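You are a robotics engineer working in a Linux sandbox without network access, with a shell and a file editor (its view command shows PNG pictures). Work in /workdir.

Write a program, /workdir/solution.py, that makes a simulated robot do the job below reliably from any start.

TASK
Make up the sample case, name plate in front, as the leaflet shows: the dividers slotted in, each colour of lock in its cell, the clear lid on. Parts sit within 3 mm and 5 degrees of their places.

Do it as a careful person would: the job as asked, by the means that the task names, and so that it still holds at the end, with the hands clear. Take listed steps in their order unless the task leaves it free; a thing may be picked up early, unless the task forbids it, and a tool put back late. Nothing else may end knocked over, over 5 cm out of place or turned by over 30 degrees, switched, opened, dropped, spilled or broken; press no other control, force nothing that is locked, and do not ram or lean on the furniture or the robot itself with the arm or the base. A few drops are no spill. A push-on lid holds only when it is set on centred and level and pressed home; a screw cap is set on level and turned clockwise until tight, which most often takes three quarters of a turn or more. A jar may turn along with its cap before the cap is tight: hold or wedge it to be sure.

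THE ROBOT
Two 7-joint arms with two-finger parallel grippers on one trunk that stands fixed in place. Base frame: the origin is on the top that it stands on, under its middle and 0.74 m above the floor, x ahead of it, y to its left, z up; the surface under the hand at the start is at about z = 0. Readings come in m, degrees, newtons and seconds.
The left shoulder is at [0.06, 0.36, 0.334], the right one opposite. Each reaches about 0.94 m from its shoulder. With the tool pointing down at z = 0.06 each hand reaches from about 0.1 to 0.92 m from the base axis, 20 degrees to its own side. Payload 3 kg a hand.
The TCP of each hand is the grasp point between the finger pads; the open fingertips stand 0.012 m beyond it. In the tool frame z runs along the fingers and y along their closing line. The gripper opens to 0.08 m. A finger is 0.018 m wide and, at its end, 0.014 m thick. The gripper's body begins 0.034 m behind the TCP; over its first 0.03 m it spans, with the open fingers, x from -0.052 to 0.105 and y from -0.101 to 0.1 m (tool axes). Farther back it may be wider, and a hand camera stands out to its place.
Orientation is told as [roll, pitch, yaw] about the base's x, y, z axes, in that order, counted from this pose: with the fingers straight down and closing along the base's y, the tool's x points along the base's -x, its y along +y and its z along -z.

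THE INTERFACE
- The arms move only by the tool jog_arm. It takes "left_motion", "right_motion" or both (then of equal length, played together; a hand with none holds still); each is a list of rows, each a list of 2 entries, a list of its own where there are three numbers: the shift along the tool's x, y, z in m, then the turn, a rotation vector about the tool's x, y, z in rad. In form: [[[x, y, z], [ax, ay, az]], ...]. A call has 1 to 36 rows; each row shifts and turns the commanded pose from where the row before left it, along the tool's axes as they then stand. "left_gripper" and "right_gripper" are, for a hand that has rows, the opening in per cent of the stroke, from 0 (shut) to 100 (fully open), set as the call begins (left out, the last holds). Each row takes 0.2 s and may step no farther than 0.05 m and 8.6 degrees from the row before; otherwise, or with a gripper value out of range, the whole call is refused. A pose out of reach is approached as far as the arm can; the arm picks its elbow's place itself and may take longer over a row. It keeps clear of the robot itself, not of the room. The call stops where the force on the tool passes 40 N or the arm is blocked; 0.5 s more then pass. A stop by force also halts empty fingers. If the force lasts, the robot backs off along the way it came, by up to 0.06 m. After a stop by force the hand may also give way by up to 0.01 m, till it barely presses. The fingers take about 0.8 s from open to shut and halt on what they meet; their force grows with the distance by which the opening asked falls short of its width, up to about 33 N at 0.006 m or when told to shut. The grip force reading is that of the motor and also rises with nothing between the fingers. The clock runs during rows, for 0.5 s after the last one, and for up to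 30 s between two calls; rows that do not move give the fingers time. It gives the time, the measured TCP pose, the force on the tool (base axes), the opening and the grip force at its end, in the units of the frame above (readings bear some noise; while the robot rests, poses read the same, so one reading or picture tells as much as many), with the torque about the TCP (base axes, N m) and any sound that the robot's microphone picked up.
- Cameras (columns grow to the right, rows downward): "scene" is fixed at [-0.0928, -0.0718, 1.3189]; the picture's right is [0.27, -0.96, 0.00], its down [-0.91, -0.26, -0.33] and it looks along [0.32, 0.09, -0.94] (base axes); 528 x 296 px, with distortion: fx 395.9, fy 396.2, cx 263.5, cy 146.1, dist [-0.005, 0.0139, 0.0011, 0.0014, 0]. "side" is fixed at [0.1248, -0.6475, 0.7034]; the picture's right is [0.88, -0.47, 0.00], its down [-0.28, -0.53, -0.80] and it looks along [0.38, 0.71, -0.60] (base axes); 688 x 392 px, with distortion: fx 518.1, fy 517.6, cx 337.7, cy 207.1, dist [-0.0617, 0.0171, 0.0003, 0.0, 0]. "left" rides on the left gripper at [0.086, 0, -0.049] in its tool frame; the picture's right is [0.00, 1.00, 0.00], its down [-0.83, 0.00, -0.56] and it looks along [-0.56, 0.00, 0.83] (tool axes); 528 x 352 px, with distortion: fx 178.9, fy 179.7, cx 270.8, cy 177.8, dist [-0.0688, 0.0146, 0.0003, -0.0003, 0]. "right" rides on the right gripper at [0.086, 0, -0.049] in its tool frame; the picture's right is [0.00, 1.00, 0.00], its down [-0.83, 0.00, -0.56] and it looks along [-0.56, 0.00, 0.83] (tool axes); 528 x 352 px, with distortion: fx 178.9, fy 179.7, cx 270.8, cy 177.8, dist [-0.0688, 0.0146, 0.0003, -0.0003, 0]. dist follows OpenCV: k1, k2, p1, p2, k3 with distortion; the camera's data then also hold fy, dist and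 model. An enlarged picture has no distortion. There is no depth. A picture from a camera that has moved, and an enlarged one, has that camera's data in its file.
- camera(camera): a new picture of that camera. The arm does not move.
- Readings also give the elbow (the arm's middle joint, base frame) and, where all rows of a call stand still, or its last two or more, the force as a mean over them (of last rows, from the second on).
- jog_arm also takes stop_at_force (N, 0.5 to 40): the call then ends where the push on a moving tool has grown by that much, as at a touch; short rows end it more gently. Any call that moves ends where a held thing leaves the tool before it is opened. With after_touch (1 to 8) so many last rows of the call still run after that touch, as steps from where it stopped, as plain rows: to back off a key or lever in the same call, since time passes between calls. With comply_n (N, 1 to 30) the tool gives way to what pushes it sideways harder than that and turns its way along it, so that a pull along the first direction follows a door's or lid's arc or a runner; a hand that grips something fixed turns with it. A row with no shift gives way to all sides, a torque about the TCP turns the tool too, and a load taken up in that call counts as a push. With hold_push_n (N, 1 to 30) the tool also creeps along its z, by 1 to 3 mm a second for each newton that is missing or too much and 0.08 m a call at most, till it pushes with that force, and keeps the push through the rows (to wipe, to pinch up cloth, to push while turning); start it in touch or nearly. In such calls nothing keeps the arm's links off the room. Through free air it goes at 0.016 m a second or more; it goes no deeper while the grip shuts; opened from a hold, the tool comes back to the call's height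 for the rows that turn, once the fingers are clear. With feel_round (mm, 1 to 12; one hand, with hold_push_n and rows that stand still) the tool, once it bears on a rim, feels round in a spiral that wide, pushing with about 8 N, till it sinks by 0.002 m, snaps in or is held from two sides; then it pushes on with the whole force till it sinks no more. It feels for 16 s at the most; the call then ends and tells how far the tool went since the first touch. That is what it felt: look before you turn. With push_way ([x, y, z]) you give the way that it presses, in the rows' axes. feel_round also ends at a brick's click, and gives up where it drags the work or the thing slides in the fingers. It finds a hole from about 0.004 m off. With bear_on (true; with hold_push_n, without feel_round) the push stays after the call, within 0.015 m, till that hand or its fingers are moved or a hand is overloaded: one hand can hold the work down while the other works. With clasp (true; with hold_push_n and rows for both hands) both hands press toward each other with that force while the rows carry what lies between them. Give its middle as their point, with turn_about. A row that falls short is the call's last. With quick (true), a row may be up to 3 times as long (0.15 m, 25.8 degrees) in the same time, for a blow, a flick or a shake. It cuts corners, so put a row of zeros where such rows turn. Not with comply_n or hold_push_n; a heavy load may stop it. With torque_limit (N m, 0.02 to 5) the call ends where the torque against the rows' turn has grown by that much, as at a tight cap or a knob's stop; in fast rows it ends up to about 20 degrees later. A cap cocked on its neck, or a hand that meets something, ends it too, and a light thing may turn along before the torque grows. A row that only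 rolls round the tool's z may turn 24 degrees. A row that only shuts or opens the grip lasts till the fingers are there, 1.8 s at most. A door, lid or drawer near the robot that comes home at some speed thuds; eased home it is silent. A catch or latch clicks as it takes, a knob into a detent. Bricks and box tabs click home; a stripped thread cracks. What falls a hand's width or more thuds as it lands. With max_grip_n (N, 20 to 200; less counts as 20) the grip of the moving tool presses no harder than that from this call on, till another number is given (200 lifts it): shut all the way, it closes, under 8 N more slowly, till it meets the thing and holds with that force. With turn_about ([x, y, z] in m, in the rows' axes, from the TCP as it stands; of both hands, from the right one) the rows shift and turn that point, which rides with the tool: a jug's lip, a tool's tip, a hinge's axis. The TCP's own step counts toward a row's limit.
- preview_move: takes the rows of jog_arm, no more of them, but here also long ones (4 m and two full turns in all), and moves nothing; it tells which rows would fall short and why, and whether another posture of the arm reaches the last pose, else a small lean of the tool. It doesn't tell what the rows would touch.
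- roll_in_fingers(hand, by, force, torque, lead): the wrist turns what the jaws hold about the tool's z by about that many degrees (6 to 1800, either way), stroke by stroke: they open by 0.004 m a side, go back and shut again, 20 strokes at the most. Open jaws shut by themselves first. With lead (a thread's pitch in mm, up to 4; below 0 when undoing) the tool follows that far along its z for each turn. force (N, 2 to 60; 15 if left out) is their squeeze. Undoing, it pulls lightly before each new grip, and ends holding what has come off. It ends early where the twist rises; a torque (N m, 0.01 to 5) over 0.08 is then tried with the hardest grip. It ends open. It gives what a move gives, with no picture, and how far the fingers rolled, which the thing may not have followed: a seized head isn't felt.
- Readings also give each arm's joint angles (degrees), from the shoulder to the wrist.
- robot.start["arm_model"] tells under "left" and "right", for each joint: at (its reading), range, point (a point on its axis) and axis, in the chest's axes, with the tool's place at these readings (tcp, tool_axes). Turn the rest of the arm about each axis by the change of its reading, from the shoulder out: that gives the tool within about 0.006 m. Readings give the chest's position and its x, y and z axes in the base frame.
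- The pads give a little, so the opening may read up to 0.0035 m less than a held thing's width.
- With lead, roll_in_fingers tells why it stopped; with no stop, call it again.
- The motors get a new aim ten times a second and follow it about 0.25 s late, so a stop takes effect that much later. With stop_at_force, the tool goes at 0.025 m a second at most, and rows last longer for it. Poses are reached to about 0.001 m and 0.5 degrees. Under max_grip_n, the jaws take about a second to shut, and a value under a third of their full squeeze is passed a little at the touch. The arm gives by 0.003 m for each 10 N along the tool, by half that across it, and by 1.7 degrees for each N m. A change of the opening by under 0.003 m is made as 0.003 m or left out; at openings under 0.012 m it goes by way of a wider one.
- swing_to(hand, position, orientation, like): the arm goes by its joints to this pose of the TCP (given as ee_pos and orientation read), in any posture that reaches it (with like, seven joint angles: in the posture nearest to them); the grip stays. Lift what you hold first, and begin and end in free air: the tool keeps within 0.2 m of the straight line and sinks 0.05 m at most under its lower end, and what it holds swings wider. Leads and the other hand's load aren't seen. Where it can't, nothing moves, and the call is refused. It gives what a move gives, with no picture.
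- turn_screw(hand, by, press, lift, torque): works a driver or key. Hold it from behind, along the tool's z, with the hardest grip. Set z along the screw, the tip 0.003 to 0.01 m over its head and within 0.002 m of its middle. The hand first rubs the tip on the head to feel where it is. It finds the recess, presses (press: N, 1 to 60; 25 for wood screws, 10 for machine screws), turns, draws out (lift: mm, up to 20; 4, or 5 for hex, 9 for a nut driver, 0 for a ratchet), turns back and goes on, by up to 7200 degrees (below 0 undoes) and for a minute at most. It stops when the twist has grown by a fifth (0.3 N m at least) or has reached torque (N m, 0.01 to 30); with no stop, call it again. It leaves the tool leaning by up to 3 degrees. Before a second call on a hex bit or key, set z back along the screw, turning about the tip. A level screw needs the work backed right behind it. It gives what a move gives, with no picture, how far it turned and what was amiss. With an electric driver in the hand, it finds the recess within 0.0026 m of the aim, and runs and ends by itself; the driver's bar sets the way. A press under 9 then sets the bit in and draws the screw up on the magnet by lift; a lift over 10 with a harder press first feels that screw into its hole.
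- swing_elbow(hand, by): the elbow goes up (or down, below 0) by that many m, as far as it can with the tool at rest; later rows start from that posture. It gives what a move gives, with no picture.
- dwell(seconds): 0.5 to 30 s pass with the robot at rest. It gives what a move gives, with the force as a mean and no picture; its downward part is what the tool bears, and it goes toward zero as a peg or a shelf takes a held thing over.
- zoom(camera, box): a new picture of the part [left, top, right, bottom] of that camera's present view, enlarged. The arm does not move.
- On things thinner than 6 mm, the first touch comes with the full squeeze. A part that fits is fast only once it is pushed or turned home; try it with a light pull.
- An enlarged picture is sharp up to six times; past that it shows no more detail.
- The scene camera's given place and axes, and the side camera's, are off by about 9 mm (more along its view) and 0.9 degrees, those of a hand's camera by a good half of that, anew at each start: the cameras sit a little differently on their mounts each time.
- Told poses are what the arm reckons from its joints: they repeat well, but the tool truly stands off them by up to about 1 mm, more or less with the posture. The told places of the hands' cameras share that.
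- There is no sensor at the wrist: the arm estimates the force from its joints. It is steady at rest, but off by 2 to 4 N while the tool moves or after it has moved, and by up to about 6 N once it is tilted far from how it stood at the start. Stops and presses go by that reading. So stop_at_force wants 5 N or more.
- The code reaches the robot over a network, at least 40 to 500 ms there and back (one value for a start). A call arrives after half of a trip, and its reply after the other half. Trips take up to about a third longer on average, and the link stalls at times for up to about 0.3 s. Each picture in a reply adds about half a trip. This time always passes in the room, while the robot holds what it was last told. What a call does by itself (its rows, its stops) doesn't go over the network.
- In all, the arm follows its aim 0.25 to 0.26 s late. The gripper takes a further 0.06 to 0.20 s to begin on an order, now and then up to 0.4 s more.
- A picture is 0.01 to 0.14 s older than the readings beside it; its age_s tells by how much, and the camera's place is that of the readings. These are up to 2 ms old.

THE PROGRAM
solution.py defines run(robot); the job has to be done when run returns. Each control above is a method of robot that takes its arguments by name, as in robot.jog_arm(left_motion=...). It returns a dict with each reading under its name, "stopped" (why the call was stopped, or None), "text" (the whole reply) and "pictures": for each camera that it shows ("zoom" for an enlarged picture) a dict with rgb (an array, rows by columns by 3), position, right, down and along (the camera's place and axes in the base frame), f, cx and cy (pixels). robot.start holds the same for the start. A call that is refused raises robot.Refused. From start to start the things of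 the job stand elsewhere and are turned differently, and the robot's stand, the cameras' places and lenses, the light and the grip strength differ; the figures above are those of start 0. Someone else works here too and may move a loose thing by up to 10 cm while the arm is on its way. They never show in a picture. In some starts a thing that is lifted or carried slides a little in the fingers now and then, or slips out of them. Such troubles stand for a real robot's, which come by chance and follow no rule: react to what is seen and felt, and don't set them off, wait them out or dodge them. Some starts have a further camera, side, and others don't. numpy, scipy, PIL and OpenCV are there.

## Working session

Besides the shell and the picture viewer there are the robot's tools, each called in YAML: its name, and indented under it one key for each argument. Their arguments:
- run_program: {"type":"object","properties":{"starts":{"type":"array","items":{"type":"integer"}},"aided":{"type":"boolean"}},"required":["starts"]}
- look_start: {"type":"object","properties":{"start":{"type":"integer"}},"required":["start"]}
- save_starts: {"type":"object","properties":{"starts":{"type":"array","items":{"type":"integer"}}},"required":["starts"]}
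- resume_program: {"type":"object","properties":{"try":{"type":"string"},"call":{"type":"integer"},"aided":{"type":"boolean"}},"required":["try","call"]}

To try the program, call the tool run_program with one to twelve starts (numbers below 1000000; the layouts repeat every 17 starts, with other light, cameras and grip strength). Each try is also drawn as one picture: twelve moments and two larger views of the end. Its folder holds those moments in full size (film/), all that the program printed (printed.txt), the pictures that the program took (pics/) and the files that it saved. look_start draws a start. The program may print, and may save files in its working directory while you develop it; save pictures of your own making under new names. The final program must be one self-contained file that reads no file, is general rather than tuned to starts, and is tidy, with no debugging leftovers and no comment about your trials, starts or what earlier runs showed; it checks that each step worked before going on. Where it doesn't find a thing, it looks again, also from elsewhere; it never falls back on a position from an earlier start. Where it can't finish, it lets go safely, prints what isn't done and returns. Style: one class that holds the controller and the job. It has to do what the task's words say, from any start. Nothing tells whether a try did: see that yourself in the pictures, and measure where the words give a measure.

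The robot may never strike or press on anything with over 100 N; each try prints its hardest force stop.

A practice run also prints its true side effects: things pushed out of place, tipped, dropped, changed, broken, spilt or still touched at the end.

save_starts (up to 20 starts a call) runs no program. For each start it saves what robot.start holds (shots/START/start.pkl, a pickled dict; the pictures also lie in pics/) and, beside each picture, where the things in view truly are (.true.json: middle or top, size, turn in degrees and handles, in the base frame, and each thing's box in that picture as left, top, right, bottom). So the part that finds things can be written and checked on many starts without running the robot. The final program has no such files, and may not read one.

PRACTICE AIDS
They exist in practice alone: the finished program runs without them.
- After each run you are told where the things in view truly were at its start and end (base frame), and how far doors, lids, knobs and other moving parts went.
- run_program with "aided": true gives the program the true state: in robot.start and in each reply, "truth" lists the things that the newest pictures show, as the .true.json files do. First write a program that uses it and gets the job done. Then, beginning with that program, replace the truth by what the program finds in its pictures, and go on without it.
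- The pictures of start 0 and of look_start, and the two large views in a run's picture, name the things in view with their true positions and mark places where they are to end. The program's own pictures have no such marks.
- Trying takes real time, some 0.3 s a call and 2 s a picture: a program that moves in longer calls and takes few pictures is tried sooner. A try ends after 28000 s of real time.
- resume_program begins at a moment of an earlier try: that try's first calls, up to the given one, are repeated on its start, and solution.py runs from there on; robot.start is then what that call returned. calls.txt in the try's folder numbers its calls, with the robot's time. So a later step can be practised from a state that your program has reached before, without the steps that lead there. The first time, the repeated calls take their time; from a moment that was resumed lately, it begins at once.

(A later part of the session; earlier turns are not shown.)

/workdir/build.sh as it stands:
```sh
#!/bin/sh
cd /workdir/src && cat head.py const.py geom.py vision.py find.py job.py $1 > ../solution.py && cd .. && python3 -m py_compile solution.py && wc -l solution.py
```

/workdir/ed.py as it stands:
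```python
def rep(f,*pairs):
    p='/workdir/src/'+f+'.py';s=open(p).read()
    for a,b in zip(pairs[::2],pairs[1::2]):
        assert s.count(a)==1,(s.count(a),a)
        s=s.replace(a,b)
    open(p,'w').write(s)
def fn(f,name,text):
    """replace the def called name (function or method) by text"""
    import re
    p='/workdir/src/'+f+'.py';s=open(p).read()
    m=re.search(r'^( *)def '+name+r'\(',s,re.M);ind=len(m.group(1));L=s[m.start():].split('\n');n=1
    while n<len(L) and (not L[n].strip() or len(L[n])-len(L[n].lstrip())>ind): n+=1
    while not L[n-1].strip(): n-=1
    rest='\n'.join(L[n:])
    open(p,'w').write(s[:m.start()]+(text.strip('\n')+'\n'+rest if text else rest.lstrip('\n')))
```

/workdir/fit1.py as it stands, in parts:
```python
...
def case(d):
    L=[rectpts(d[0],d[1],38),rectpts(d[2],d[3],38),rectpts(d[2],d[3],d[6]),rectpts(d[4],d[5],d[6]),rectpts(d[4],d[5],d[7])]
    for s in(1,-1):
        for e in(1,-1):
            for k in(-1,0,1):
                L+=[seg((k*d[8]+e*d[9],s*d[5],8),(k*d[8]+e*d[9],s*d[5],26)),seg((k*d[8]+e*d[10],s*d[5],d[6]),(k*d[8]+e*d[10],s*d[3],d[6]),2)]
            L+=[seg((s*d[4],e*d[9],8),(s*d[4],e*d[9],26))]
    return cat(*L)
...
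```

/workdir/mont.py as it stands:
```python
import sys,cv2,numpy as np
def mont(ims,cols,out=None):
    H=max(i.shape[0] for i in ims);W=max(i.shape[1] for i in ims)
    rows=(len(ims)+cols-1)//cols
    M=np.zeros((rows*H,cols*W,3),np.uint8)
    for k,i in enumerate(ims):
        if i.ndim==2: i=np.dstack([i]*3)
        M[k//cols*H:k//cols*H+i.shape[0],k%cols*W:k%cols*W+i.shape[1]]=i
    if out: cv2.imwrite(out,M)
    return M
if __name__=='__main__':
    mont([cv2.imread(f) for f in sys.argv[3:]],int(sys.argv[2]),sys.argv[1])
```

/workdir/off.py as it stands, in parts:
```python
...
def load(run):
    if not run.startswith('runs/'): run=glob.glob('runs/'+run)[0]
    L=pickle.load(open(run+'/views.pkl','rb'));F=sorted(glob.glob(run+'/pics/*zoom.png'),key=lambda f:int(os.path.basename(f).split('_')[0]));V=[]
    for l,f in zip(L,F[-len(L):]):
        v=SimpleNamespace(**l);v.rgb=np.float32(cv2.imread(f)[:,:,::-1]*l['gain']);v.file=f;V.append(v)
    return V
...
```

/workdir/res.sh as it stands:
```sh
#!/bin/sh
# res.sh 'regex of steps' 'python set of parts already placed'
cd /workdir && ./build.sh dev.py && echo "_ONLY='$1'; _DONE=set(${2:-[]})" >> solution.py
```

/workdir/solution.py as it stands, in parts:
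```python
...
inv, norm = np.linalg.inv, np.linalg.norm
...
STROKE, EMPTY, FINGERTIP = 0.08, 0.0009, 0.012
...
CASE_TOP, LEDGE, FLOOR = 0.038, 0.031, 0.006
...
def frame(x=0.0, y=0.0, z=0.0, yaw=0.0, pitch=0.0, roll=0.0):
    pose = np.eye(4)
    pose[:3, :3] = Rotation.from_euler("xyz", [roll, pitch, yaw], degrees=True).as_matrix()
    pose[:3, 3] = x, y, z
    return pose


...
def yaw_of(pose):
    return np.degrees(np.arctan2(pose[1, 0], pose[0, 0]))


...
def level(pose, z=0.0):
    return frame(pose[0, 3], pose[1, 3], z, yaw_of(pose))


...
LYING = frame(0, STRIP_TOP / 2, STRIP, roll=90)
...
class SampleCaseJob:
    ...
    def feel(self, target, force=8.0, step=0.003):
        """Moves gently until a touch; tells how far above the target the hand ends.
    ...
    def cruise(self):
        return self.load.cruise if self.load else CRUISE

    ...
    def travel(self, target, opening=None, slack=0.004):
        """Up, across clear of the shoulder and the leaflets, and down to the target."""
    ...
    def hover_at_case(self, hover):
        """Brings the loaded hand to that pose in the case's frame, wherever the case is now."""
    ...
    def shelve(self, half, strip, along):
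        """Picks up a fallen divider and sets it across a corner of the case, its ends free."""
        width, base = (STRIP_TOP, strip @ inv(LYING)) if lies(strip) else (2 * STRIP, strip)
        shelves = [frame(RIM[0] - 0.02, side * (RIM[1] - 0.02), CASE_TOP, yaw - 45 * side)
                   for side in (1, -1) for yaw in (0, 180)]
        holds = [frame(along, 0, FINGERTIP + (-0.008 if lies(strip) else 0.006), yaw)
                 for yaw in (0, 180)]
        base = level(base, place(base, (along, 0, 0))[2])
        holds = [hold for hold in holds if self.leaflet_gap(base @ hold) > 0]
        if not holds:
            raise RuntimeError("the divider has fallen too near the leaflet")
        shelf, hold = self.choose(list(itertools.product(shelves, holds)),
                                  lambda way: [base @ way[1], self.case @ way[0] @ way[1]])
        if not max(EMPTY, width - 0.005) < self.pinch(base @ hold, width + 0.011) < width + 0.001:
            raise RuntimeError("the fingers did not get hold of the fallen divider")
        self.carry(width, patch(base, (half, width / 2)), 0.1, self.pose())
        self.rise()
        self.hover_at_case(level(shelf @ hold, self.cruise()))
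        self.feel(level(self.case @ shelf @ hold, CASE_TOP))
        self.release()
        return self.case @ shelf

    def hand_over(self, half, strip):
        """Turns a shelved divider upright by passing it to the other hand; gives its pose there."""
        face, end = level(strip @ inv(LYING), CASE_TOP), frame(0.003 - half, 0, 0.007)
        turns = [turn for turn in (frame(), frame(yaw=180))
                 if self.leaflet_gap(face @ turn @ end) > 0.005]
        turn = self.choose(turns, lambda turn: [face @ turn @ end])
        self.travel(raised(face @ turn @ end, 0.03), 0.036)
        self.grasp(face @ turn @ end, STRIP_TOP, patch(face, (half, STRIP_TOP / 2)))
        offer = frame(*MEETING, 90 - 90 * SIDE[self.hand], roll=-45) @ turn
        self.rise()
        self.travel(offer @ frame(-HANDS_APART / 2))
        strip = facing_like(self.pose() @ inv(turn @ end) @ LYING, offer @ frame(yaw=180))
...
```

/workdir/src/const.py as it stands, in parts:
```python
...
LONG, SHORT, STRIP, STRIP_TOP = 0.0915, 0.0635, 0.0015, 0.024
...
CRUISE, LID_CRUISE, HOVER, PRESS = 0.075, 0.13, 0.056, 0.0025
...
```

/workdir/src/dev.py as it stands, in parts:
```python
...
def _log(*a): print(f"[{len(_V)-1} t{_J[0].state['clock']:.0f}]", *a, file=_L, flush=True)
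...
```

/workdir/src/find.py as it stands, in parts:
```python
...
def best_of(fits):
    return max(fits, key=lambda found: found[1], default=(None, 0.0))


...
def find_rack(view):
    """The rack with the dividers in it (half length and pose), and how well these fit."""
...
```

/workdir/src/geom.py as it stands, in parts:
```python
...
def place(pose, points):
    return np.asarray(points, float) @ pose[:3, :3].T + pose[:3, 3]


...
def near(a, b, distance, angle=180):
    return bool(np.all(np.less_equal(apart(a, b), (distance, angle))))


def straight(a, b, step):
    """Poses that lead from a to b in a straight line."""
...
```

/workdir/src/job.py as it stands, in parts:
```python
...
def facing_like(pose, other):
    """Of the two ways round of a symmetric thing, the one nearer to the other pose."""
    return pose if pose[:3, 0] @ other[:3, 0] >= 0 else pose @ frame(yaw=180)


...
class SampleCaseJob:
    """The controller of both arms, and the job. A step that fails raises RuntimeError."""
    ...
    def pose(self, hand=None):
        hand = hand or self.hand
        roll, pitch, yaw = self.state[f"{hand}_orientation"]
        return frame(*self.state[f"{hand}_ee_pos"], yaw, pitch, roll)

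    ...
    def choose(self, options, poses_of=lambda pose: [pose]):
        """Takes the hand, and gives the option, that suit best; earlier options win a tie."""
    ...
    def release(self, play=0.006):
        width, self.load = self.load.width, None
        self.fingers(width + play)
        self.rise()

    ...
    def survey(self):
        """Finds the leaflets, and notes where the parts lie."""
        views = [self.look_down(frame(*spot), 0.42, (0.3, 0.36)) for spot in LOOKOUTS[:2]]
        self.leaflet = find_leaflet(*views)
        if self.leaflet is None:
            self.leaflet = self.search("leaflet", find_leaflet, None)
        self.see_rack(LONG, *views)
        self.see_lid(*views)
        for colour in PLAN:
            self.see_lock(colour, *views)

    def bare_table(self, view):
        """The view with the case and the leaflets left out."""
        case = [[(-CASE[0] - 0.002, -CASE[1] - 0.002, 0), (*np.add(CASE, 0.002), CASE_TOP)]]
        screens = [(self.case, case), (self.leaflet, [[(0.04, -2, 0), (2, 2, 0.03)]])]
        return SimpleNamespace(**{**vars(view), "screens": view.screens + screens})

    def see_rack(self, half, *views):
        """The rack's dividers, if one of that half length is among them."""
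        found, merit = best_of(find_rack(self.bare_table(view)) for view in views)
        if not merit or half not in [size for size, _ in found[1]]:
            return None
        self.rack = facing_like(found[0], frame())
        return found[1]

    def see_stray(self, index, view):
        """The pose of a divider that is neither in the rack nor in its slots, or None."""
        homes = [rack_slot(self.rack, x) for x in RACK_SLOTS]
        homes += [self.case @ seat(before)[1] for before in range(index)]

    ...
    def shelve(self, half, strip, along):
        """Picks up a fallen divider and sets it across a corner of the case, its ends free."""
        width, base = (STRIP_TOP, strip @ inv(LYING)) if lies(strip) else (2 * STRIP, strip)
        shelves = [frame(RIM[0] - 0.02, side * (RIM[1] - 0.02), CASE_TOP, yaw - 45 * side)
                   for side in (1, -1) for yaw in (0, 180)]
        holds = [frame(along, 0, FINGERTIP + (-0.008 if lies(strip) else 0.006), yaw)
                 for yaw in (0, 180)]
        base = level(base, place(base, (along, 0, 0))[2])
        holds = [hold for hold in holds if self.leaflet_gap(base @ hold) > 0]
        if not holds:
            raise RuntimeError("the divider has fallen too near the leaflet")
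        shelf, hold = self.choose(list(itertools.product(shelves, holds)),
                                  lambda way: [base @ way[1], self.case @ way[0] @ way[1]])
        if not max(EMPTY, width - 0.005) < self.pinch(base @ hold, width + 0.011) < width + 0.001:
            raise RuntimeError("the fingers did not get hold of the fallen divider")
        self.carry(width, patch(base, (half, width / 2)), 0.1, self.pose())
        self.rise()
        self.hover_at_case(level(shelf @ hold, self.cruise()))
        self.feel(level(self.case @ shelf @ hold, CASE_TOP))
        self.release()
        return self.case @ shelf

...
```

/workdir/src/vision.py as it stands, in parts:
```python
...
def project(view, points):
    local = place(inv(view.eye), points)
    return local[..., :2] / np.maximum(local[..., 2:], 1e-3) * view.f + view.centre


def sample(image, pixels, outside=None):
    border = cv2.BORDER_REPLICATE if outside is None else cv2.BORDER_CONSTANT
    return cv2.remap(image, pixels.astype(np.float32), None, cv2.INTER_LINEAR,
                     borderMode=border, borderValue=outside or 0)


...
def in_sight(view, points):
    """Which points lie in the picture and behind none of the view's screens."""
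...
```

```bash
cd /workdir; cat lg.sh; ./lg.sh 041_start90 'stray|pinch|handed|STOP|STEP|TROUBLE|hand_over|shelve|grasp|insert_div' 230 | head -70
```

```text
#!/bin/sh
# lg.sh run pattern
grep -E "${2:-.}" /workdir/runs/$1/dev.txt | sed -E 's/  +/ /g; s/\[ /[/g; s/ \]/]/g; s/(<[a-z_]+)<[a-z_]+/\1/; s/-0\.( |\])/0\1/g; s/([0-9])\.( |\])/\1\2/g; s/.workdir.runs.//; s/.dev.txt//' | cut -c1-${3:-170}
[5 t429] STEP set up the left camera True
[11 t469] STEP set up the right camera True
[13 t482] STEP look over the table True
[14 t522] stray (array([270.9, -108.1, 28.1, 106.8]), np.True_, 14) [([0.282, -0.103, 0.025], -73.0, 89)]
[15 t528] stray (array([271 , -107.2, 26.6, 106.6]), np.True_, 13) [([0.282, -0.103, 0.025], -73.0, 89)]
[15 t548] feel pinch<shelve 0.6 [0.1 -0.3 0.6 0.1 -0.1 0] [0.4, -0.2, 2.1]
[15 t550] pinch right 0.023
[16 t558] fit refit_case<hover_at_case le case [0 0.3 -0.2 0 0 0] 0.71 err [-0.2 0.3 0.2] 0.1 tilt 0
[16 t558] STOP follow<move stopped in row 18 (right hand): the force on the tool changed by as much as was asked; the commanded pose now [0.2926, -0.0483, 0.0503] [1.5, -0.1, 2.5] 0.023
[16 t564] STOP follow<move stopped in row 3 (right hand): the force on the tool changed by as much as was asked; the commanded pose now l [0.2927, -0.048, 0.0498] [1.6, -0.1, 5.1] 0.023
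[16 t567] feel shelve<retrieve_divider 11.8 [-0.2 0.1 11.8 0.1 0.1 -0.1] [1.8, 0.0, 4.6]
[17 t574] stray (array([301.5, -39.8, 44.7, -33]), np.True_, 1) [([0.294, -0.049, 0.039], 147.0, 90)]
[18 t583] stray (array([300 , -38.2, 39.8, -33]), np.True_, 1) [([0.294, -0.049, 0.039], 147.0, 90)]
[18 t606] feel grasp<hand_over 0.4 [0.3 -0.1 0.4 -0.2 0.4 0.2] [1.5, 0.9, 2.5]
[18 t607] grasp right [0.3 -0.2 0.5 -0.2 0.4 0.2] 0.023 [15.5, 17.5, 19.0, 152.4, -29.0, 12.2, -85.0]
[18 t641] handed to left 0.0023 [119.1, -30.5, -83.0, 140.7, 24.7, 19.6, -172.0]
[19 t649] fit refit_case<hover_at_case le case [0 0.3 -0.1 0 0 0] 0.92 err [0.2 0.9 -0.1] 0.0 tilt 0
[20 t649] fit insert_divider<slot_divider divider [0.8 0.2 0 -0.9 0 -0.2] 0.99 err [0 -0.4 -0.6] -0.6 tilt 0
[20 t656] feel insert_divider<slot_divider 1.1 [0.5 0.1 1.1 0.3 -0.3 -0.2] [-0.3, 0.6, 1.8]
[21 t664] STEP slot in divider 1 True
[22 t676] stray (array([341.3, 33.7, 4.1, 155]), np.True_, 1) [([0.346, 0.043, 0.003], -25.0, 90)]
[23 t686] stray (array([300.6, 9.9, 3.7, 151.2]), np.True_, 2) [([0.307, 0.021, 0.003], -29.0, 90)]
[23 t700] STOP follow<move stopped in row 11 (left hand): the force on the tool changed by as much as was asked; the commanded pose now l [0.3061, 0.02, 0.0174] [-0.7, -1.9, 0.2] 0.0351
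[23 t704] STOP follow<move stopped in row 3 (left hand): the force on the tool changed by as much as was asked; the commanded pose now li [0.3062, 0.0199, 0.0172] [-0.3, -2.1, 3.2] 0.0347
[23 t707] feel pinch<shelve 10.9 [-0.2 0.5 10.9 0 -0.2 0] [-0.2, -1.9, 3.5]
[23 t709] pinch left 0.0
[23 t711] TROUBLE the fingers did not get hold of the fallen divider left 
[24 t722] stray (array([407.3, 46.3, 37 , 114.7]), np.False_, 0) []
[25 t729] stray (array([335.1, 21.6, 5.4, 152.6]), np.True_, 3) [([0.341, 0.032, 0.003], -27.0, 90)]
[25 t748] STOP follow<move stopped in row 11 (left hand): the force on the tool changed by as much as was asked; the commanded pose now l [0.3128, 0.047, 0.0175] [-0.5, -0.7, -2.5] 0.0351
[25 t752] STOP follow<move stopped in row 2 (left hand): the force on the tool changed by as much as was asked; the commanded pose now li [0.3128, 0.0468, 0.0174] [-0.7, -0.6, 0.9] 0.0351
[25 t755] feel pinch<shelve 7.9 [-0.5 -0.1 7.9 0.2 -0.1 0.1] [-1.0, -0.6, 0.6]
[25 t757] pinch left 0.0
[25 t759] TROUBLE the fingers did not get hold of the fallen divider left 
[26 t771] stray (array([407.6, 49.3, 34.9, 114.6]), np.False_, 0) []
[27 t779] stray (array([336.3, 23.6, 5.7, 151.2]), np.True_, 3) [([0.342, 0.034, 0.003], -28.0, 90)]
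[27 t799] STOP follow<move stopped in row 11 (left hand): the force on the tool changed by as much as was asked; the commanded pose now l [0.3699, 0.0183, 0.0157] [-3.0, -0.9, -2.2] 0.0351
[27 t803] STOP follow<move stopped in row 3 (left hand): the force on the tool changed by as much as was asked; the commanded pose now li [0.3698, 0.0185, 0.0157] [-2.7, -0.3, -1.3] 0.0351
[27 t806] feel pinch<shelve 9.3 [-0.2 0.4 9.3 0.2 0.1 0.1] [-3.0, -0.3, -1.7]
[27 t808] pinch left 0.0
[27 t810] TROUBLE the fingers did not get hold of the fallen divider left 
[28 t821] stray (array([335.5, 22.1, 4.2, 149.1]), np.True_, 1) [([0.341, 0.031, 0.003], -30.0, 90)]
[29 t831] stray (array([294.4, 6.4, 4 , 138.2]), np.True_, 2) [([0.303, 0.016, 0.004], -42.0, 90)]
[29 t846] STOP follow<move stopped in row 12 (left hand): the force on the tool changed by as much as was asked; the commanded pose now l [0.2623, 0.051, 0.0175] [-0.9, 0.5, -2.3] 0.0351
[29 t851] STOP follow<move stopped in row 3 (left hand): the force on the tool changed by as much as was asked; the commanded pose now li [0.2622, 0.0517, 0.0153] [0.2, -0.5, -1.4] 0.0351
[29 t854] STOP follow<move stopped in row 3 (left hand): the force on the tool changed by as much as was asked; the commanded pose now li [0.2623, 0.0518, 0.0153] [1.1, 1.1, -1.8] 0.0351
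[29 t856] feel pinch<shelve 6.6 [0.2 -0.3 6.6 0 0 -0.2] [-0.5, 0.9, -1.7]
[29 t858] pinch left 0.0226
[30 t868] fit refit_case<hover_at_case le case [-0.4 -0.4 -0.5 0 0 0] 0.65 err [0 0.9 -0.1] -0.0 tilt 0
[30 t868] STOP follow<move stopped in row 19 (left hand): the force on the tool changed by as much as was asked; the commanded pose now l [0.3389, -0.0767, 0.0495] [-0.4, -1.3, 0.2] 0.0226
[30 t874] STOP follow<move stopped in row 2 (left hand): the force on the tool changed by as much as was asked; the commanded pose now li [0.3384, -0.0766, 0.0495] [-1.9, -1.8, -3.1] 0.0226
[30 t876] feel shelve<retrieve_divider 11.5 [-0.1 -0.4 11.5 0 0.1 0.1] [-1.2, -1.7, -3.1]
[31 t883] stray (array([299.9, -39 , 43.6, -31.7]), np.True_, -7) [([0.292, -0.048, 0.039], 148.0, 90)]
[32 t891] stray (array([298.1, -38.1, 39.7, -31.7]), np.True_, 0) [([0.292, -0.048, 0.039], 148.0, 90)]
[32 t906] STOP follow<move stopped in row 7 (left hand): the force on the tool changed by as much as was asked; the commanded pose now li [0.2405, -0.0172, 0.0495] [-1.3, 1.4, -0.7] 0.0359
[32 t910] STOP follow<move stopped in row 2 (left hand): the force on the tool changed by as much as was asked; the commanded pose now li [0.2404, -0.017, 0.0495] [-0.6, 0.3, -1.1] 0.0359
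[32 t913] feel grasp<hand_over 4.5 [0.2 -0.4 4.5 0 -0.1 0.2] [-0.5, 0.3, -1.5]
[32 t916] TROUBLE the fingers met something on the way down left 
[33 t925] stray (array([298 , -38 , 40.3, -31.9]), np.True_, 1) [([0.292, -0.048, 0.039], 148.0, 90)]
[34 t934] stray (array([297.7, -38.7, 40.6, -31.6]), np.True_, -1) [([0.292, -0.048, 0.039], 148.0, 90)]
[34 t945] STOP follow<move stopped in row 12 (left hand): the force on the tool changed by as much as was asked; the commanded pose now l [0.2454, -0.0205, 0.0496] [-0.1, -0.1, 0.0] 0.0351
[34 t950] STOP follow<move stopped in row 3 (left hand): the force on the tool changed by as much as was asked; the commanded pose now li [0.2453, -0.0208, 0.0496] [-1.2, 0.1, -1.9] 0.0351
[34 t952] feel pinch<shelve 6.5 [0.1 -0.3 6.5 -0.1 0 -0.1] [-1.2, -1.0, -1.3]
[34 t954] pinch left 0.0226
[35 t958] fit refit_case<hover_at_case le case [0.1 0.1 -0.4 0 0 0] 0.83 err [0.6 0.4 0.1] 0.2 tilt 0
[35 t958] STOP follow<move stopped in row 19 (left hand): the force on the tool changed by as much as was asked; the commanded pose now l [0.2479, -0.0189, 0.0497] [-1.6, -0.1, -0.7] 0.0226
[35 t964] STOP follow<move stopped in row 2 (left hand): the force on the tool changed by as much as was asked; the commanded pose now li [0.2478, -0.019, 0.0497] [-0.7, -0.7, -1.2] 0.0226
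[35 t966] feel shelve<retrieve_divider 11.7 [0.7 1.2 11.7 -0.1 0.1 0.1] [-1.0, -0.8, -0.9]
[36 t973] stray (array([300.7, -39.4, 44.4, -31.2]), np.True_, -9) [([0.293, -0.048, 0.039], 149.0, 90)]
[37 t981] stray (array([298.8, -38.5, 39.6, -31.5]), np.True_, -1) [([0.293, -0.048, 0.039], 149.0, 90)]
```

View /workdir/runs/041_start90/film.png

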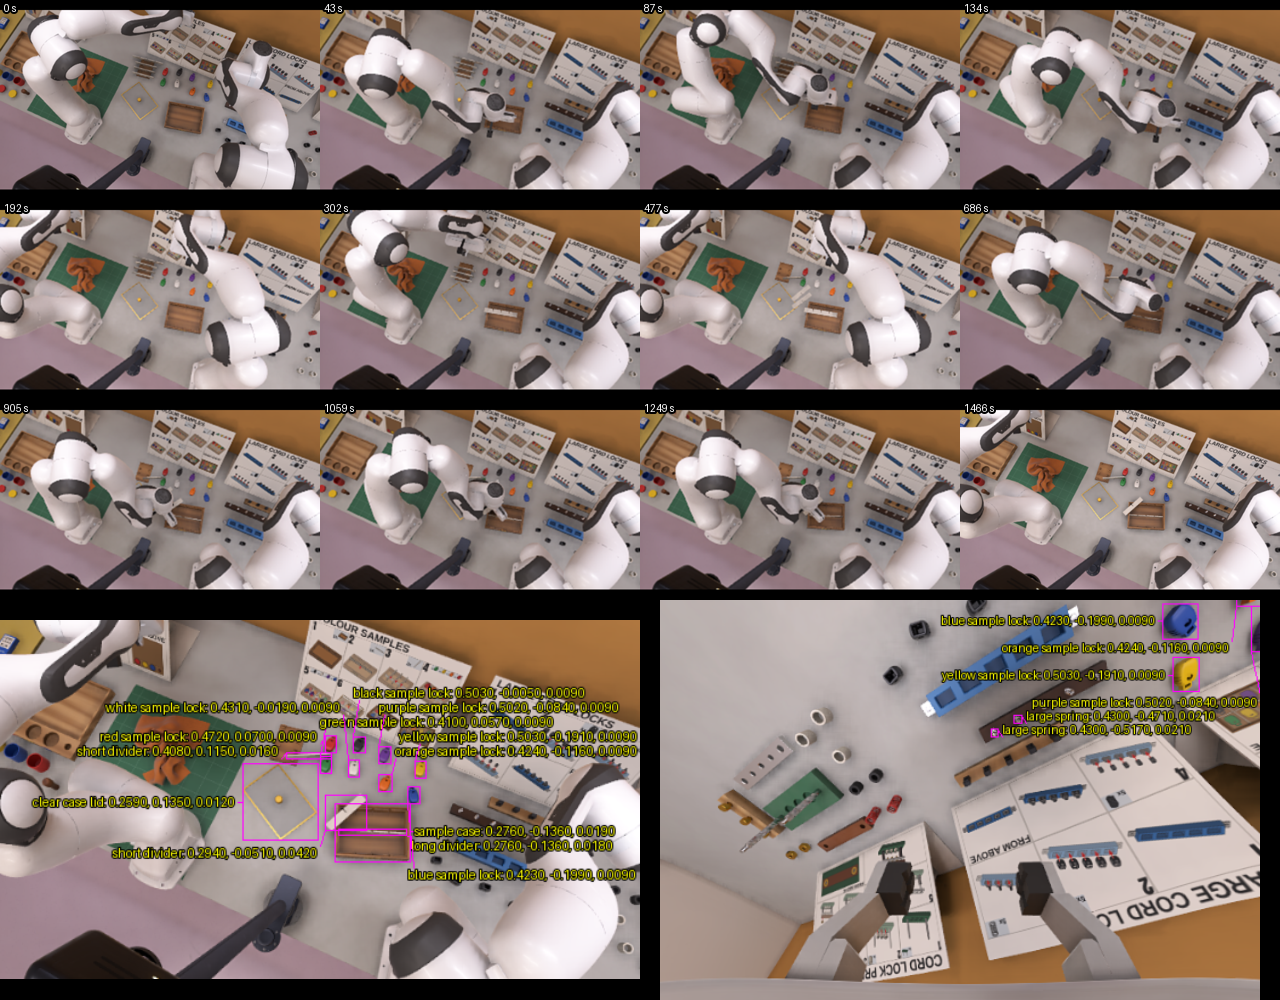

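```bash
cd /workdir; ./lg.sh 041_start90 'STOP' 260 | grep -v "as much as"; ./lg.sh 041_start90 'stray|pinch |TROUBLE|feel' 170 | tail -42
```

```text
[54 t1276] STOP follow<move stopped in row 7 (left hand): the force on the tool passed its limit at 40 N (the readings are from after the [0.2383, -0.0263, 0.0495] [-2.5, -1.2, -1.6] 0.0359
[49 t1178] STOP follow<move stopped in row 7 (left hand): the force on the tool changed by as much as was asked; the commanded pose now li [0.2391, -0.023, 0.0499] [-1.5,
[49 t1181] STOP follow<move stopped in row 2 (left hand): the force on the tool changed by as much as was asked; the commanded pose now li [0.2388, -0.0227, 0.0498] [-1.6
[49 t1184] feel grasp<hand_over 4.9 [0.5 0.2 4.9 0.1 -0.1 -0.1] [-1.8, -1.3, -2.7]
[49 t1187] TROUBLE the fingers met something on the way down left 
[50 t1196] stray (array([336.8, 21.1, 3.8, 149.7]), np.True_, 1) [([0.342, 0.03, 0.003], -30.0, 90)]
[51 t1205] stray (array([336.1, 19.4, 4.1, 149.7]), np.True_, 4) [([0.342, 0.03, 0.003], -30.0, 90)]
[51 t1218] STOP follow<move stopped in row 12 (left hand): the force on the tool changed by as much as was asked; the commanded pose now l [0.3686, 0.0134, 0.0122] [0.3, 
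[51 t1223] STOP follow<move stopped in row 3 (left hand): the force on the tool changed by as much as was asked; the commanded pose now li [0.3688, 0.0135, 0.0122] [-1.6,
[51 t1226] feel pinch<shelve 7.6 [0.4 0.6 7.6 -0.1 0.1 0] [-1.3, -0.7, -1.9]
[51 t1228] pinch left 0.0226
[52 t1238] STOP follow<move stopped in row 18 (left hand): the force on the tool changed by as much as was asked; the commanded pose now l [0.2661, -0.0351, 0.0526] [-0.2
[52 t1244] STOP follow<move stopped in row 2 (left hand): the force on the tool changed by as much as was asked; the commanded pose now li [0.2661, -0.0354, 0.0526] [-0.6
[52 t1246] feel shelve<retrieve_divider 14.6 [0.4 0.5 14.6 -0.3 0 0.1] [-0.1, 1.0, -2.4]
[53 t1252] stray (array([301.3, -42 , 51 , -24.2]), np.True_, -12) [([0.293, -0.052, 0.039], 156.0, 90), ([0.294, -0.051, 0.042], 156.0, 90)]
[54 t1261] stray (array([298.5, -40.7, 41.5, -24.4]), np.True_, 0) [([0.293, -0.052, 0.039], 156.0, 90), ([0.294, -0.051, 0.042], 156.0, 90)]
[54 t1276] STOP follow<move stopped in row 7 (left hand): the force on the tool passed its limit at 40 N (the readings are from after the [0.2383, -0.0263, 0.0495] [-2.5,
[54 t1279] STOP follow<move stopped in row 2 (left hand): the force on the tool changed by as much as was asked; the commanded pose now li [0.2382, -0.0268, 0.0495] [-0.1
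[54 t1282] feel grasp<hand_over 4.5 [-0.2 0 4.5 0.1 0 -0.2] [0.0, -1.7, -2.7]
[54 t1285] TROUBLE the fingers met something on the way down left 
[55 t1294] stray False []
[56 t1302] stray (array([297.9, -40.8, 42.8, -23.4]), np.True_, 2) [([0.293, -0.052, 0.039], 156.0, 90), ([0.294, -0.052, 0.042], 156.0, 90)]
[57 t1312] stray (array([298.4, -41.7, 41.7, -24.3]), np.True_, -2) [([0.293, -0.052, 0.039], 156.0, 90), ([0.294, -0.052, 0.042], 156.0, 90)]
[57 t1324] STOP follow<move stopped in row 12 (left hand): the force on the tool changed by as much as was asked; the commanded pose now l [0.3436, -0.0752, 0.0495] [-0.5
[57 t1329] STOP follow<move stopped in row 2 (left hand): the force on the tool changed by as much as was asked; the commanded pose now li [0.3433, -0.0754, 0.0495] [0.8,
[57 t1331] feel pinch<shelve 5.9 [0.8 -0.2 5.9 0 0 0] [1.1, -0.9, -0.1]
[57 t1333] pinch left 0.023
[67 t1365] feel let_go<attempt 0.0 [-0.1 -0.5 0 0 0 0] [0.3, -1.4, -1.0]
[67 t1368] TROUBLE the case cannot be measured left 
[68 t1376] stray (array([297.1, -42.6, 44.7, -25.7]), np.True_, 3) [([0.292, -0.053, 0.039], 156.0, 90), ([0.293, -0.053, 0.042], 156.0, 90)]
[69 t1386] stray (array([297.6, -42.7, 43.8, -24.5]), np.True_, -1) [([0.292, -0.053, 0.039], 156.0, 90), ([0.293, -0.053, 0.042], 156.0, 90)]
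[69 t1400] STOP follow<move stopped in row 12 (left hand): the force on the tool changed by as much as was asked; the commanded pose now l [0.2439, -0.0317, 0.0497] [-1.5
[69 t1405] feel pinch<shelve 3.1 [-0.4 0.2 3.1 -0.1 0 0] [-1.0, -1.4, -0.6]
[69 t1407] pinch left 0.023
[70 t1410] STOP follow<move stopped in row 19 (left hand): the force on the tool changed by as much as was asked; the commanded pose now l [0.2447, -0.028, 0.0495] [-1.5,
[70 t1416] STOP follow<move stopped in row 3 (left hand): the force on the tool changed by as much as was asked; the commanded pose now li [0.2449, -0.028, 0.0495] [-0.8,
[70 t1419] feel shelve<retrieve_divider 11.5 [0.5 -0.7 11.5 -0.1 0 0] [-1.0, -1.0, -0.5]
[71 t1426] stray (array([300.3, -40.4, 46.9, -24.4]), np.True_, -7) [([0.294, -0.05, 0.039], 156.0, 90), ([0.294, -0.051, 0.042], 155.0, 90)]
[72 t1434] stray (array([298.5, -39.8, 42.3, -24.5]), np.True_, 1) [([0.294, -0.05, 0.039], 156.0, 90), ([0.294, -0.051, 0.042], 155.0, 90)]
[72 t1450] STOP follow<move stopped in row 7 (left hand): the force on the tool changed by as much as was asked; the commanded pose now li [0.2384, -0.026, 0.0496] [-2.2,
[72 t1454] STOP follow<move stopped in row 2 (left hand): the force on the tool changed by as much as was asked; the commanded pose now li [0.2386, -0.026, 0.0496] [1.1, 
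[72 t1456] feel grasp<hand_over 4.6 [0.2 -0.2 4.6 0 -0.2 -0.1] [1.4, -0.5, 0.7]
[72 t1460] TROUBLE the fingers met something on the way down left 
```

```bash
cd /workdir; python3 - <<'E'
from ed import *
rep('job','''        face, end = level(strip @ inv(LYING), CASE_TOP), frame(0.003 - half, 0, 0.007)
''','''        face, end = level(strip @ inv(LYING), CASE_TOP), frame(0.003 - half, 0, FINGERTIP - 0.001)
''','''        self.hover_at_case(level(shelf @ hold, self.cruise()))
        self.feel(level(self.case @ shelf @ hold, CASE_TOP))
''','''        self.hover_at_case(frame(z=self.cruise(), yaw=yaw_of(shelf @ hold)))
        self.travel(level(self.case @ shelf @ hold, self.cruise()))
        self.feel(level(self.case @ shelf @ hold, CASE_TOP + 0.006))
''')
E
./res.sh divider; echo "_SET=dict(tries=[1]*4, rack=frame(.421,.318,0,0))" >> solution.py
```

```text
1751 solution.py
```

resume_program:
  try: "040_start83"
  call: 125
  aided: true

```text
start 83: the program ran to its end; ended at 1243 s after 286 calls; force stops 0; side effects: none; picture: runs/042_start83/film.png
truly, at the start (base frame, m): sample case middle [0.295, 0.008, 0.019], turned -88.0 degrees; long divider middle [0.497, 0.321, 0.017], turned -87.0 degrees; short divider middle [0.401, 0.316, 0.017], turned -87.0 degrees; short divider middle [0.433, 0.318, 0.017], turned -87.0 degrees; short divider middle [0.465, 0.32, 0.017], turned -87.0 degrees; red sample lock middle [0.5, 0.081, 0.009], turned -86.0 degrees; orange sample lock middle [0.425, 0.018, 0.009], turned -84.0 degrees; yellow sample lock middle [0.503, -0.041, 0.009], turned -87.0 degrees; green sample lock middle [0.403, 0.191, 0.009], turned -85.0 degrees; blue sample lock middle [0.424, -0.061, 0.009], turned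 32.0 degrees; purple sample lock middle [0.495, 0.009, 0.009], turned -103.0 degrees; white sample lock middle [0.428, 0.1, 0.009], turned -73.0 degrees; black sample lock middle [0.498, 0.186, 0.009], turned -97.0 degrees; clear case lid middle [0.268, 0.303, 0.012], turned -112.0 degrees; lock leaflet middle [0.639, -0.32, 0.133], turned -90.0 degrees; sample leaflet middle [0.639, 0.16, 0.133], turned -90.0 degrees
truly, at the end (base frame, m): sample case middle [0.295, 0.008, 0.019], turned -88.0 degrees; long divider middle [0.341, 0.08, 0.044], turned 138.0 degrees; short divider middle [0.307, 0.067, 0.027], turned -83.0 degrees; short divider middle [0.348, 0.161, 0.002], turned -30.0 degrees; short divider middle [0.408, 0.234, 0.015], turned -49.0 degrees; red sample lock middle [0.5, 0.081, 0.009], turned -86.0 degrees; orange sample lock middle [0.425, 0.018, 0.009], turned -84.0 degrees; yellow sample lock middle [0.503, -0.041, 0.009], turned -87.0 degrees; green sample lock middle [0.404, 0.191, 0.009], turned -85.0 degrees; blue sample lock middle [0.424, -0.061, 0.009], turned 32.0 degrees; purple sample lock middle [0.495, 0.009, 0.009], turned -103.0 degrees; white sample lock middle [0.428, 0.1, 0.009], turned -73.0 degrees; black sample lock middle [0.498, 0.186, 0.009], turned -97.0 degrees; clear case lid middle [0.268, 0.303, 0.012], turned -112.0 degrees; return spring middle [0.46, -0.625, 0.023], turned -90.0 degrees; return spring middle [0.46, -0.69, 0.023], turned -90.0 degrees
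slot in divider 1: the fingers did not get hold of the fallen divider
slot in divider 1: the fingers met something on the way down
slot in divider 1: the divider is nowhere to be seen
slot in divider 1: the fingers met something on the way down
slot in divider 1: the fingers did not get hold of it
slot in divider 1: the fingers did not get hold of the fallen divider
slot in divider 1: the divider is nowhere to be seen
slot in divider 1: it slipped out of the fingers
slot in divider 1: the fingers did not get hold of it
slot in divider 1: the fingers did not get hold of it
Not done: slot in divider 1, slot in divider 2, slot in divider 3, slot in divider 4, lay in the red lock, lay in the orange lock, lay in the yellow lock, lay in the green lock, lay in the blue lock, lay in the purple lock, lay in the white lock, lay in the black lock, put the lid on.
13 worst mm 337.5 deg 120 tilt 98
```

```bash
cd /workdir; ./lg.sh 042_start83 'stray|pinch|handed|STOP|STEP|TROUBLE|hand_over|shelve|grasp|insert_div' 150 | grep -v "as much as" | head -90
```

```text
[5 t339] STEP set up the left camera True
[11 t376] STEP set up the right camera True
[13 t390] STEP look over the table True
[14 t429] stray (array([343.1, 60.2, 31.8, -94.1]), np.True_, -5) [([0.331, 0.058, 0.028], -93.0, 90)]
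[15 t437] stray (array([343.2, 56.2, 30.1, -92.8]), np.True_, -15) [([0.331, 0.058, 0.028], -93.0, 90)]
[15 t459] feel pinch<shelve 16.7 [-0.4 -0.3 16.7 -0.2 0 -0.3] [0.2, -1.0, -1.0]
[15 t461] pinch right 0.0
[15 t462] TROUBLE the fingers did not get hold of the fallen divider right 
[16 t470] stray (array([318.1, 61.2, 39.3, 86.8]), np.True_, 10) [([0.331, 0.058, 0.028], -93.0, 90)]
[17 t476] stray False []
[18 t492] stray False []
[19 t504] stray False []
[23 t536] feel grasp<take_divider 15.7 [0 0.1 15.7 0.1 0.1 0.1] [1.0, 0.0, -2.5]
[23 t539] TROUBLE the fingers met something on the way down right 
[24 t550] stray (array([299.6, 91.7, 48 , 106.8]), np.True_, -13) [([0.31, 0.101, 0.04], -70.0, 96)]
[25 t557] stray False []
[26 t573] stray False []
[27 t586] stray False []
[35 t634] TROUBLE the divider is nowhere to be seen left 
[36 t646] stray (array([318.6, 58.5, 33.5, 86.8]), np.True_, 12) [([0.331, 0.058, 0.028], -93.0, 90)]
[37 t652] stray False []
[38 t668] stray False []
[39 t684] stray False []
[43 t733] feel grasp<take_divider 15.2 [0 0 15.2 -0.4 0 0] [2.6, 0.0, -0.8]
[43 t737] TROUBLE the fingers met something on the way down right 
[44 t747] stray (array([300.1, 91.2, 46.4, 106.7]), np.True_, -14) [([0.31, 0.101, 0.04], -70.0, 96)]
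[45 t753] stray False []
[46 t766] stray False []
[47 t780] stray False []
[53 t822] feel grasp<take_divider 0.2 [0 -0.7 0.2 -0.1 -0.1 0.1] [1.8, -0.9, -0.2]
[53 t826] TROUBLE the fingers did not get hold of it right 
[54 t837] stray (array([317.8, 61.3, 40.2, 86.7]), np.True_, 10) [([0.331, 0.058, 0.028], -93.0, 90)]
[55 t844] stray (array([297.1, 102.6, 43.7, 109.7]), np.True_, 1) [([0.31, 0.101, 0.04], -70.0, 96)]
[55 t869] feel pinch<shelve 6.6 [-0.1 0.6 6.6 -0.2 -0.2 -0.1] [0.8, -0.6, 0.3]
[55 t871] pinch right 0.0
[55 t872] TROUBLE the fingers did not get hold of the fallen divider right 
[56 t880] stray False []
[57 t890] stray False []
[58 t902] stray False []
[66 t949] TROUBLE the divider is nowhere to be seen left 
[67 t960] stray False []
[68 t970] stray (array([346.6, 55.3, 31.7, -85.2]), np.True_, -11) [([0.333, 0.057, 0.028], -85.0, 91)]
[69 t976] stray (array([345.9, 56.6, 29.4, -85.3]), np.True_, -14) [([0.333, 0.057, 0.028], -85.0, 91)]
[69 t998] feel pinch<shelve 10.4 [0.5 0.2 10.4 -0.1 -0.1 0.2] [-1.1, 1.8, 2.8]
[69 t1000] pinch left 0.0228
[70 t1005] fit refit_case<hover_at_case le case [0.2 -0.1 -0.6 0 0 0] 0.77 err [0.5 0.5 -0.1] -0.7 tilt 0
[70 t1008] STOP follow<move stopped in row 17 (left hand): the held thing left the tool; the commanded pose is now the measured one [0.3062, 0.1157, 0
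[70 t1016] TROUBLE it slipped out of the fingers left 
[71 t1024] stray (array([352 , 105 , 31.4, -46.7]), np.True_, 3) [([0.346, 0.089, 0.04], -44.0, 87)]
[72 t1032] stray (array([354.8, 98.3, 40.9, -44.3]), np.True_, -3) [([0.346, 0.089, 0.04], -44.0, 87)]
[72 t1054] feel pinch<shelve 0.9 [-0.7 -0.3 0.9 0.2 0 0] [-2.3, 1.1, 1.7]
[72 t1056] pinch left 0.023
[73 t1060] fit refit_case<hover_at_case le case [0.2 -0.1 -0.6 0 0 -0.1] 0.69 err [0.4 0.5 -0.1] -0.7 tilt 0
[73 t1068] feel shelve<retrieve_divider 1.7 [0.3 0.3 1.7 0.1 0.1 0.3] [-2.6, 2.3, 1.2]
[74 t1074] stray (array([351.1, 87.4, 45.7, -35]), np.True_, -7) [([0.344, 0.079, 0.043], -35.0, 84)]
[75 t1086] stray (array([351.4, 89.7, 42.3, -34.9]), np.True_, -8) [([0.344, 0.079, 0.043], -35.0, 84)]
[75 t1115] feel grasp<hand_over -0.2 [-0.4 -0.5 -0.2 0.4 0 -0.2] [-1.6, 1.0, 0.1]
[75 t1119] TROUBLE the fingers did not get hold of it left 
[76 t1130] stray (array([350 , 92.5, 35.9, -36.2]), np.True_, -5) [([0.344, 0.079, 0.043], -35.0, 84)]
[77 t1139] stray (array([351.8, 89.4, 42 , -34.9]), np.True_, -8) [([0.344, 0.079, 0.043], -35.0, 84)]
[77 t1161] feel pinch<shelve 0.5 [0.6 0 0.5 -0.1 -0.1 0.1] [-2.8, 1.0, 2.6]
[77 t1162] pinch left 0.0228
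[78 t1171] fit refit_case<hover_at_case le case [-0.5 0.1 -0.2 0 0 0] 0.82 err [0.3 0.4 0.1] -0.7 tilt 0
[78 t1178] feel shelve<retrieve_divider 1.9 [0.1 0 1.9 0.2 -0.4 -0.2] [-3.2, 1.5, 4.3]
[79 t1191] stray (array([333.2, 69.6, 46.2, 137.5]), np.True_, 6) [([0.341, 0.08, 0.044], 138.0, 98)]
[80 t1201] stray (array([333.8, 71.3, 45.2, 137.7]), np.True_, 9) [([0.341, 0.08, 0.044], 138.0, 98)]
[80 t1229] feel grasp<hand_over -0.6 [-0.3 -0.4 -0.6 -0.1 0 0.1] [-3.4, 1.0, 2.0]
[80 t1232] TROUBLE the fingers did not get hold of it left 
[80 t1232] STEP slot in divider 1 False
```

```bash
cd /workdir; ./lg.sh 042_start83 'find_rack|take_div' 150 | head -50; python3 off.py 042_start83 17 22 23 42 52 53
```

```text
[13 t390] find_rack [456 -288 0] 0.84
[13 t390] find_rack [420 318 0] 0.00
[20 t510] find_rack [502 -304 -90] 0.00
[21 t514] find_rack [502 -304 -90] 0.00
[22 t521] find_rack [450 -274 0] 0.84
[23 t529] fit take_divider<fetch_divider divider [-3.1 -0.9 0 0 0 -0.1] 0.63 err [83.7 -317 -11] 3.0 tilt 90
[23 t536] feel grasp<take_divider 15.7 [0 0.1 15.7 0.1 0.1 0.1] [1.0, 0.0, -2.5]
[28 t593] find_rack [502 -304 -90] 0.00
[29 t596] find_rack [502 -306 -90] 0.00
[30 t604] find_rack [502 -306 -90] 0.00
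[31 t609] find_rack [460 -328 0] 0.00
[32 t613] find_rack [458 -288 0] 0.90
[33 t618] find_rack [420 318 0] 0.00
[34 t622] find_rack [420 318 0] 0.00
[35 t634] find_rack [378 314 0] 0.90
[40 t692] find_rack [500 -306 -90] 0.00
[41 t697] find_rack [452 -370 0] 0.81
[42 t716] find_rack [452 -270 0] 0.84
[43 t724] fit take_divider<fetch_divider divider [1.1 -0.4 0 0 0 0.1] 0.63 err [83.8 -317.5 -11] 3.0 tilt 90
[43 t733] feel grasp<take_divider 15.2 [0 0 15.2 -0.4 0 0] [2.6, 0.0, -0.8]
[48 t786] find_rack [502 -306 -90] 0.00
[49 t790] find_rack [502 -306 -90] 0.00
[50 t797] find_rack [450 -274 0] 0.81
[51 t802] find_rack [460 -328 0] 0.00
[52 t807] find_rack [458 -288 0] 0.84
[53 t816] fit take_divider<fetch_divider divider [-3 -0.1 0 0 0 -0.2] 0.71 err [83.6 -350.3 -11] 3.0 tilt 90
[53 t822] feel grasp<take_divider 0.2 [0 -0.7 0.2 -0.1 -0.1 0.1] [1.8, -0.9, -0.2]
[59 t908] find_rack [502 -304 -90] 0.00
[60 t912] find_rack [504 -306 -90] 0.00
[61 t919] find_rack [450 -274 0] 0.90
[62 t924] find_rack [460 -328 0] 0.00
[63 t928] find_rack [458 -288 0] 0.81
[64 t932] find_rack [420 318 0] 0.00
[65 t937] find_rack [484 320 0] 0.89
[66 t949] find_rack [378 314 0] 0.90
```

View /workdir/v/a.png

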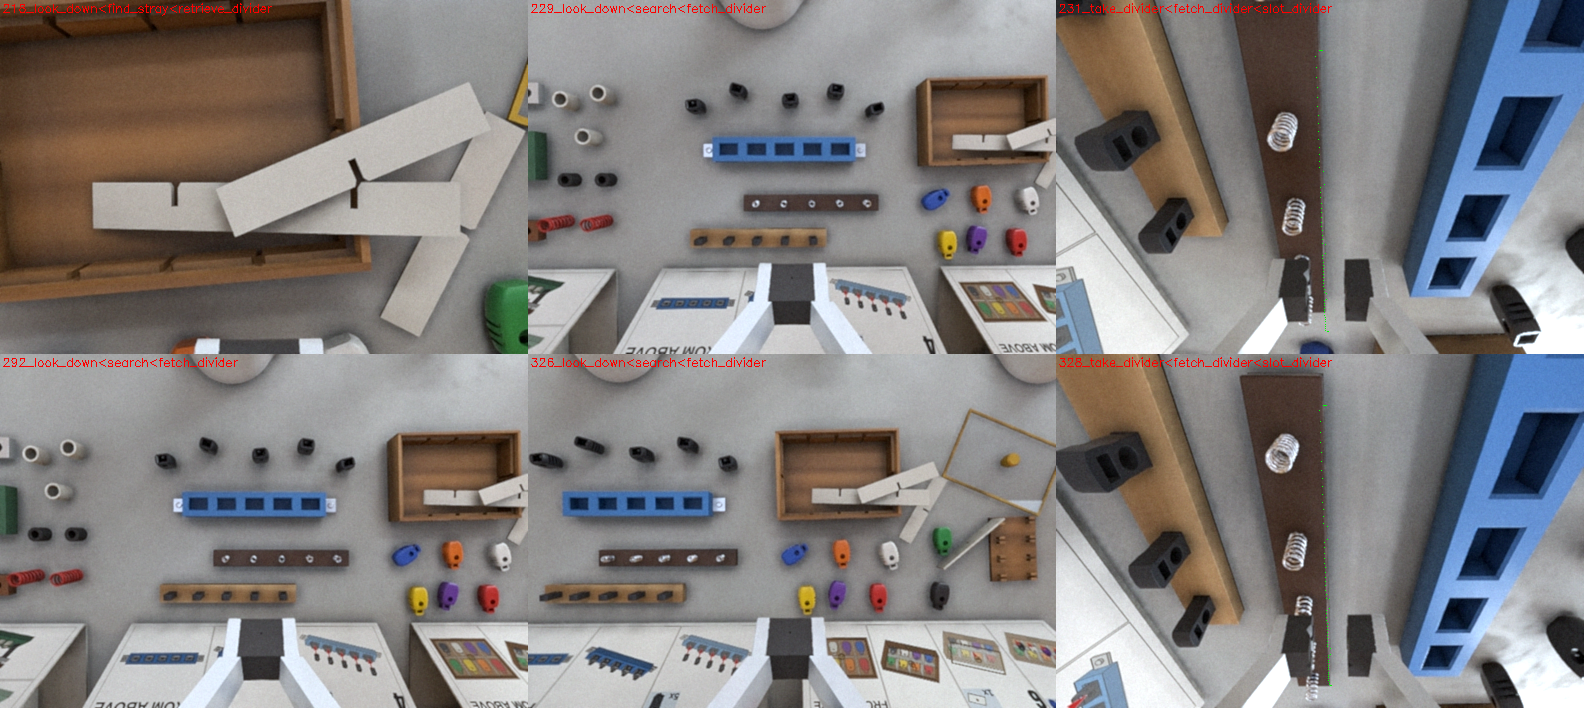

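```bash
cd /workdir; cat > t45.py <<'E'
from off import *
def top(view,half,pose):
    P=place(pose,np.linspace((-half*.9,0,STRIP_TOP),(half*.9,0,STRIP_TOP),25));P=P[in_sight(view,P)]
    return np.median(sample(view.rgb.min(2),project(view,P)[None]))
for run in sorted(glob.glob('runs/035_*')+glob.glob('runs/031_*'))+['runs/042_start83']:
    V=load(run);o=[]
    for v in [v for v in V if 'survey' in v.tag]+[v for v in V if 'search<fetch_div' in v.tag][:(30 if '042' in run else 4):3]:
        v.area=(v.eye[:2,3],.3 if v.eye[2,3]>.4 else .1)
        r,q=find_rack(v)
        if q: o.append(' '.join(f'{top(v,h,p):.2f}' for h,p in r[1])+('*' if r[0][1,3]<0 else ''))
    print(run[5:],' | '.join(o))
E
python3 t45.py
```

```text
031_start78 1.15 1.13 1.15 1.12 | 1.25 1.23 1.12 1.13 | 1.37 1.32 1.28 1.23 | 1.32 1.25
031_start79 1.11 1.04 1.15 1.12 | 1.41 1.34 1.29 1.28 | 1.24
031_start80 1.14 1.11 1.29 1.14 | 1.18 1.19 1.24 1.20 | 1.33 1.32 1.34 1.26 | 1.31 1.30
031_start81 1.17 1.17 1.27 1.16 | 1.05 1.39 1.42 1.35 | 1.24 1.28
031_start82 1.14 1.16 1.23 1.30 | 0.93 1.23 1.29 1.25 | 1.17 1.17
031_start83 1.04 1.01 1.14 | 1.22 1.35 1.36 1.31 | 1.27 1.28
031_start84 1.01 0.89 0.90 1.01 | 1.02 0.98 0.98 | 1.35 1.33 1.32 1.29 | 1.29
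031_start85 1.19 1.28 1.30 1.23 | 1.26 1.27 1.26 1.20 | 1.22 1.39 1.31 1.25 | 1.24 1.23
031_start86 1.18 1.24 1.16 1.20 | 1.22 1.26 1.30 1.21 | 1.22 1.43 1.46 1.35 | 1.34 1.33
031_start87 1.43 1.41 1.38 1.30 | 1.45 1.46 1.44 1.37 | 1.47 1.39 1.40 1.29 | 1.32
031_start88 1.15 1.13 1.26 1.25 | 1.27 1.31 1.31 1.29 | 1.33 1.31 1.34 1.25 | 1.29 1.29
031_start89 1.19 1.14 1.08 1.10 | 1.23 1.23 1.13 1.17 | 0.84 1.26 1.38 1.28 | 1.34 1.35Traceback (most recent call last):
  File "/workdir/t45.py", line 6, in <module>
    V=load(run);o=[]
  File "/workdir/off.py", line 32, in load
    L=pickle.load(open(run+'/views.pkl','rb'));F=sorted(glob.glob(run+'/pics/*zoom.png'),key=lambda f:int(os.path.basename(f).split('_')[0]));V=[]
                  ~~~~^^^^^^^^^^^^^^^^^^^^^^^
FileNotFoundError: [Errno 2] No such file or directory: 'runs/035_start100/views.pkl'
```

```bash
cd /workdir; python3 - <<'E'
from ed import *
fn('job','see_rack','''
    def see_rack(self, half, *views):
        """The rack's dividers, if one of that half length is among them."""
        found, merit = best_of(find_rack(self.bare_table(view)) for view in views)
        rack, dividers = found if merit else (None, [])
        if half not in [size for size, _ in dividers]:
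            return None
        if len(dividers) < 3 and (self.rack is None or not near(rack, self.rack, 0.2)):
            return None
        self.rack = facing_like(rack, frame())
        return dividers
''')
rep('job','(half, width / 2)), 0.1, self.pose())','(half, width / 2)), 0.12, self.pose())')
E
cat > src/exp.py <<'E'

_ONLY = 'divider'; _DONE = set()
_ins = SampleCaseJob.insert_divider; _dropped = set()
def _insert(j, half, held, goal):
    k = len(j.placed)
    if k not in _dropped:
        _dropped.add(k); rng = np.random.default_rng(int(abs(j.case[0, 3]) * 1e7))
        goal = j.choose([goal, goal @ frame(yaw=180)], lambda way: [j.case @ way @ inv(held)])
        P = straight(j.pose(), j.case @ level(goal @ inv(held), CRUISE), .005); u = rng.uniform()
        j.travel(P[int(u * len(P))] @ frame(roll=rng.uniform(-10, 10))); j.release(.02); _log('DROP', k, round(u, 2))
        raise RuntimeError(f'practice drop {u:.2f}')
    return _ins(j, half, held, goal)
SampleCaseJob.insert_divider = _insert
E
./build.sh "dev.py exp.py"
```

```text
1767 solution.py
```

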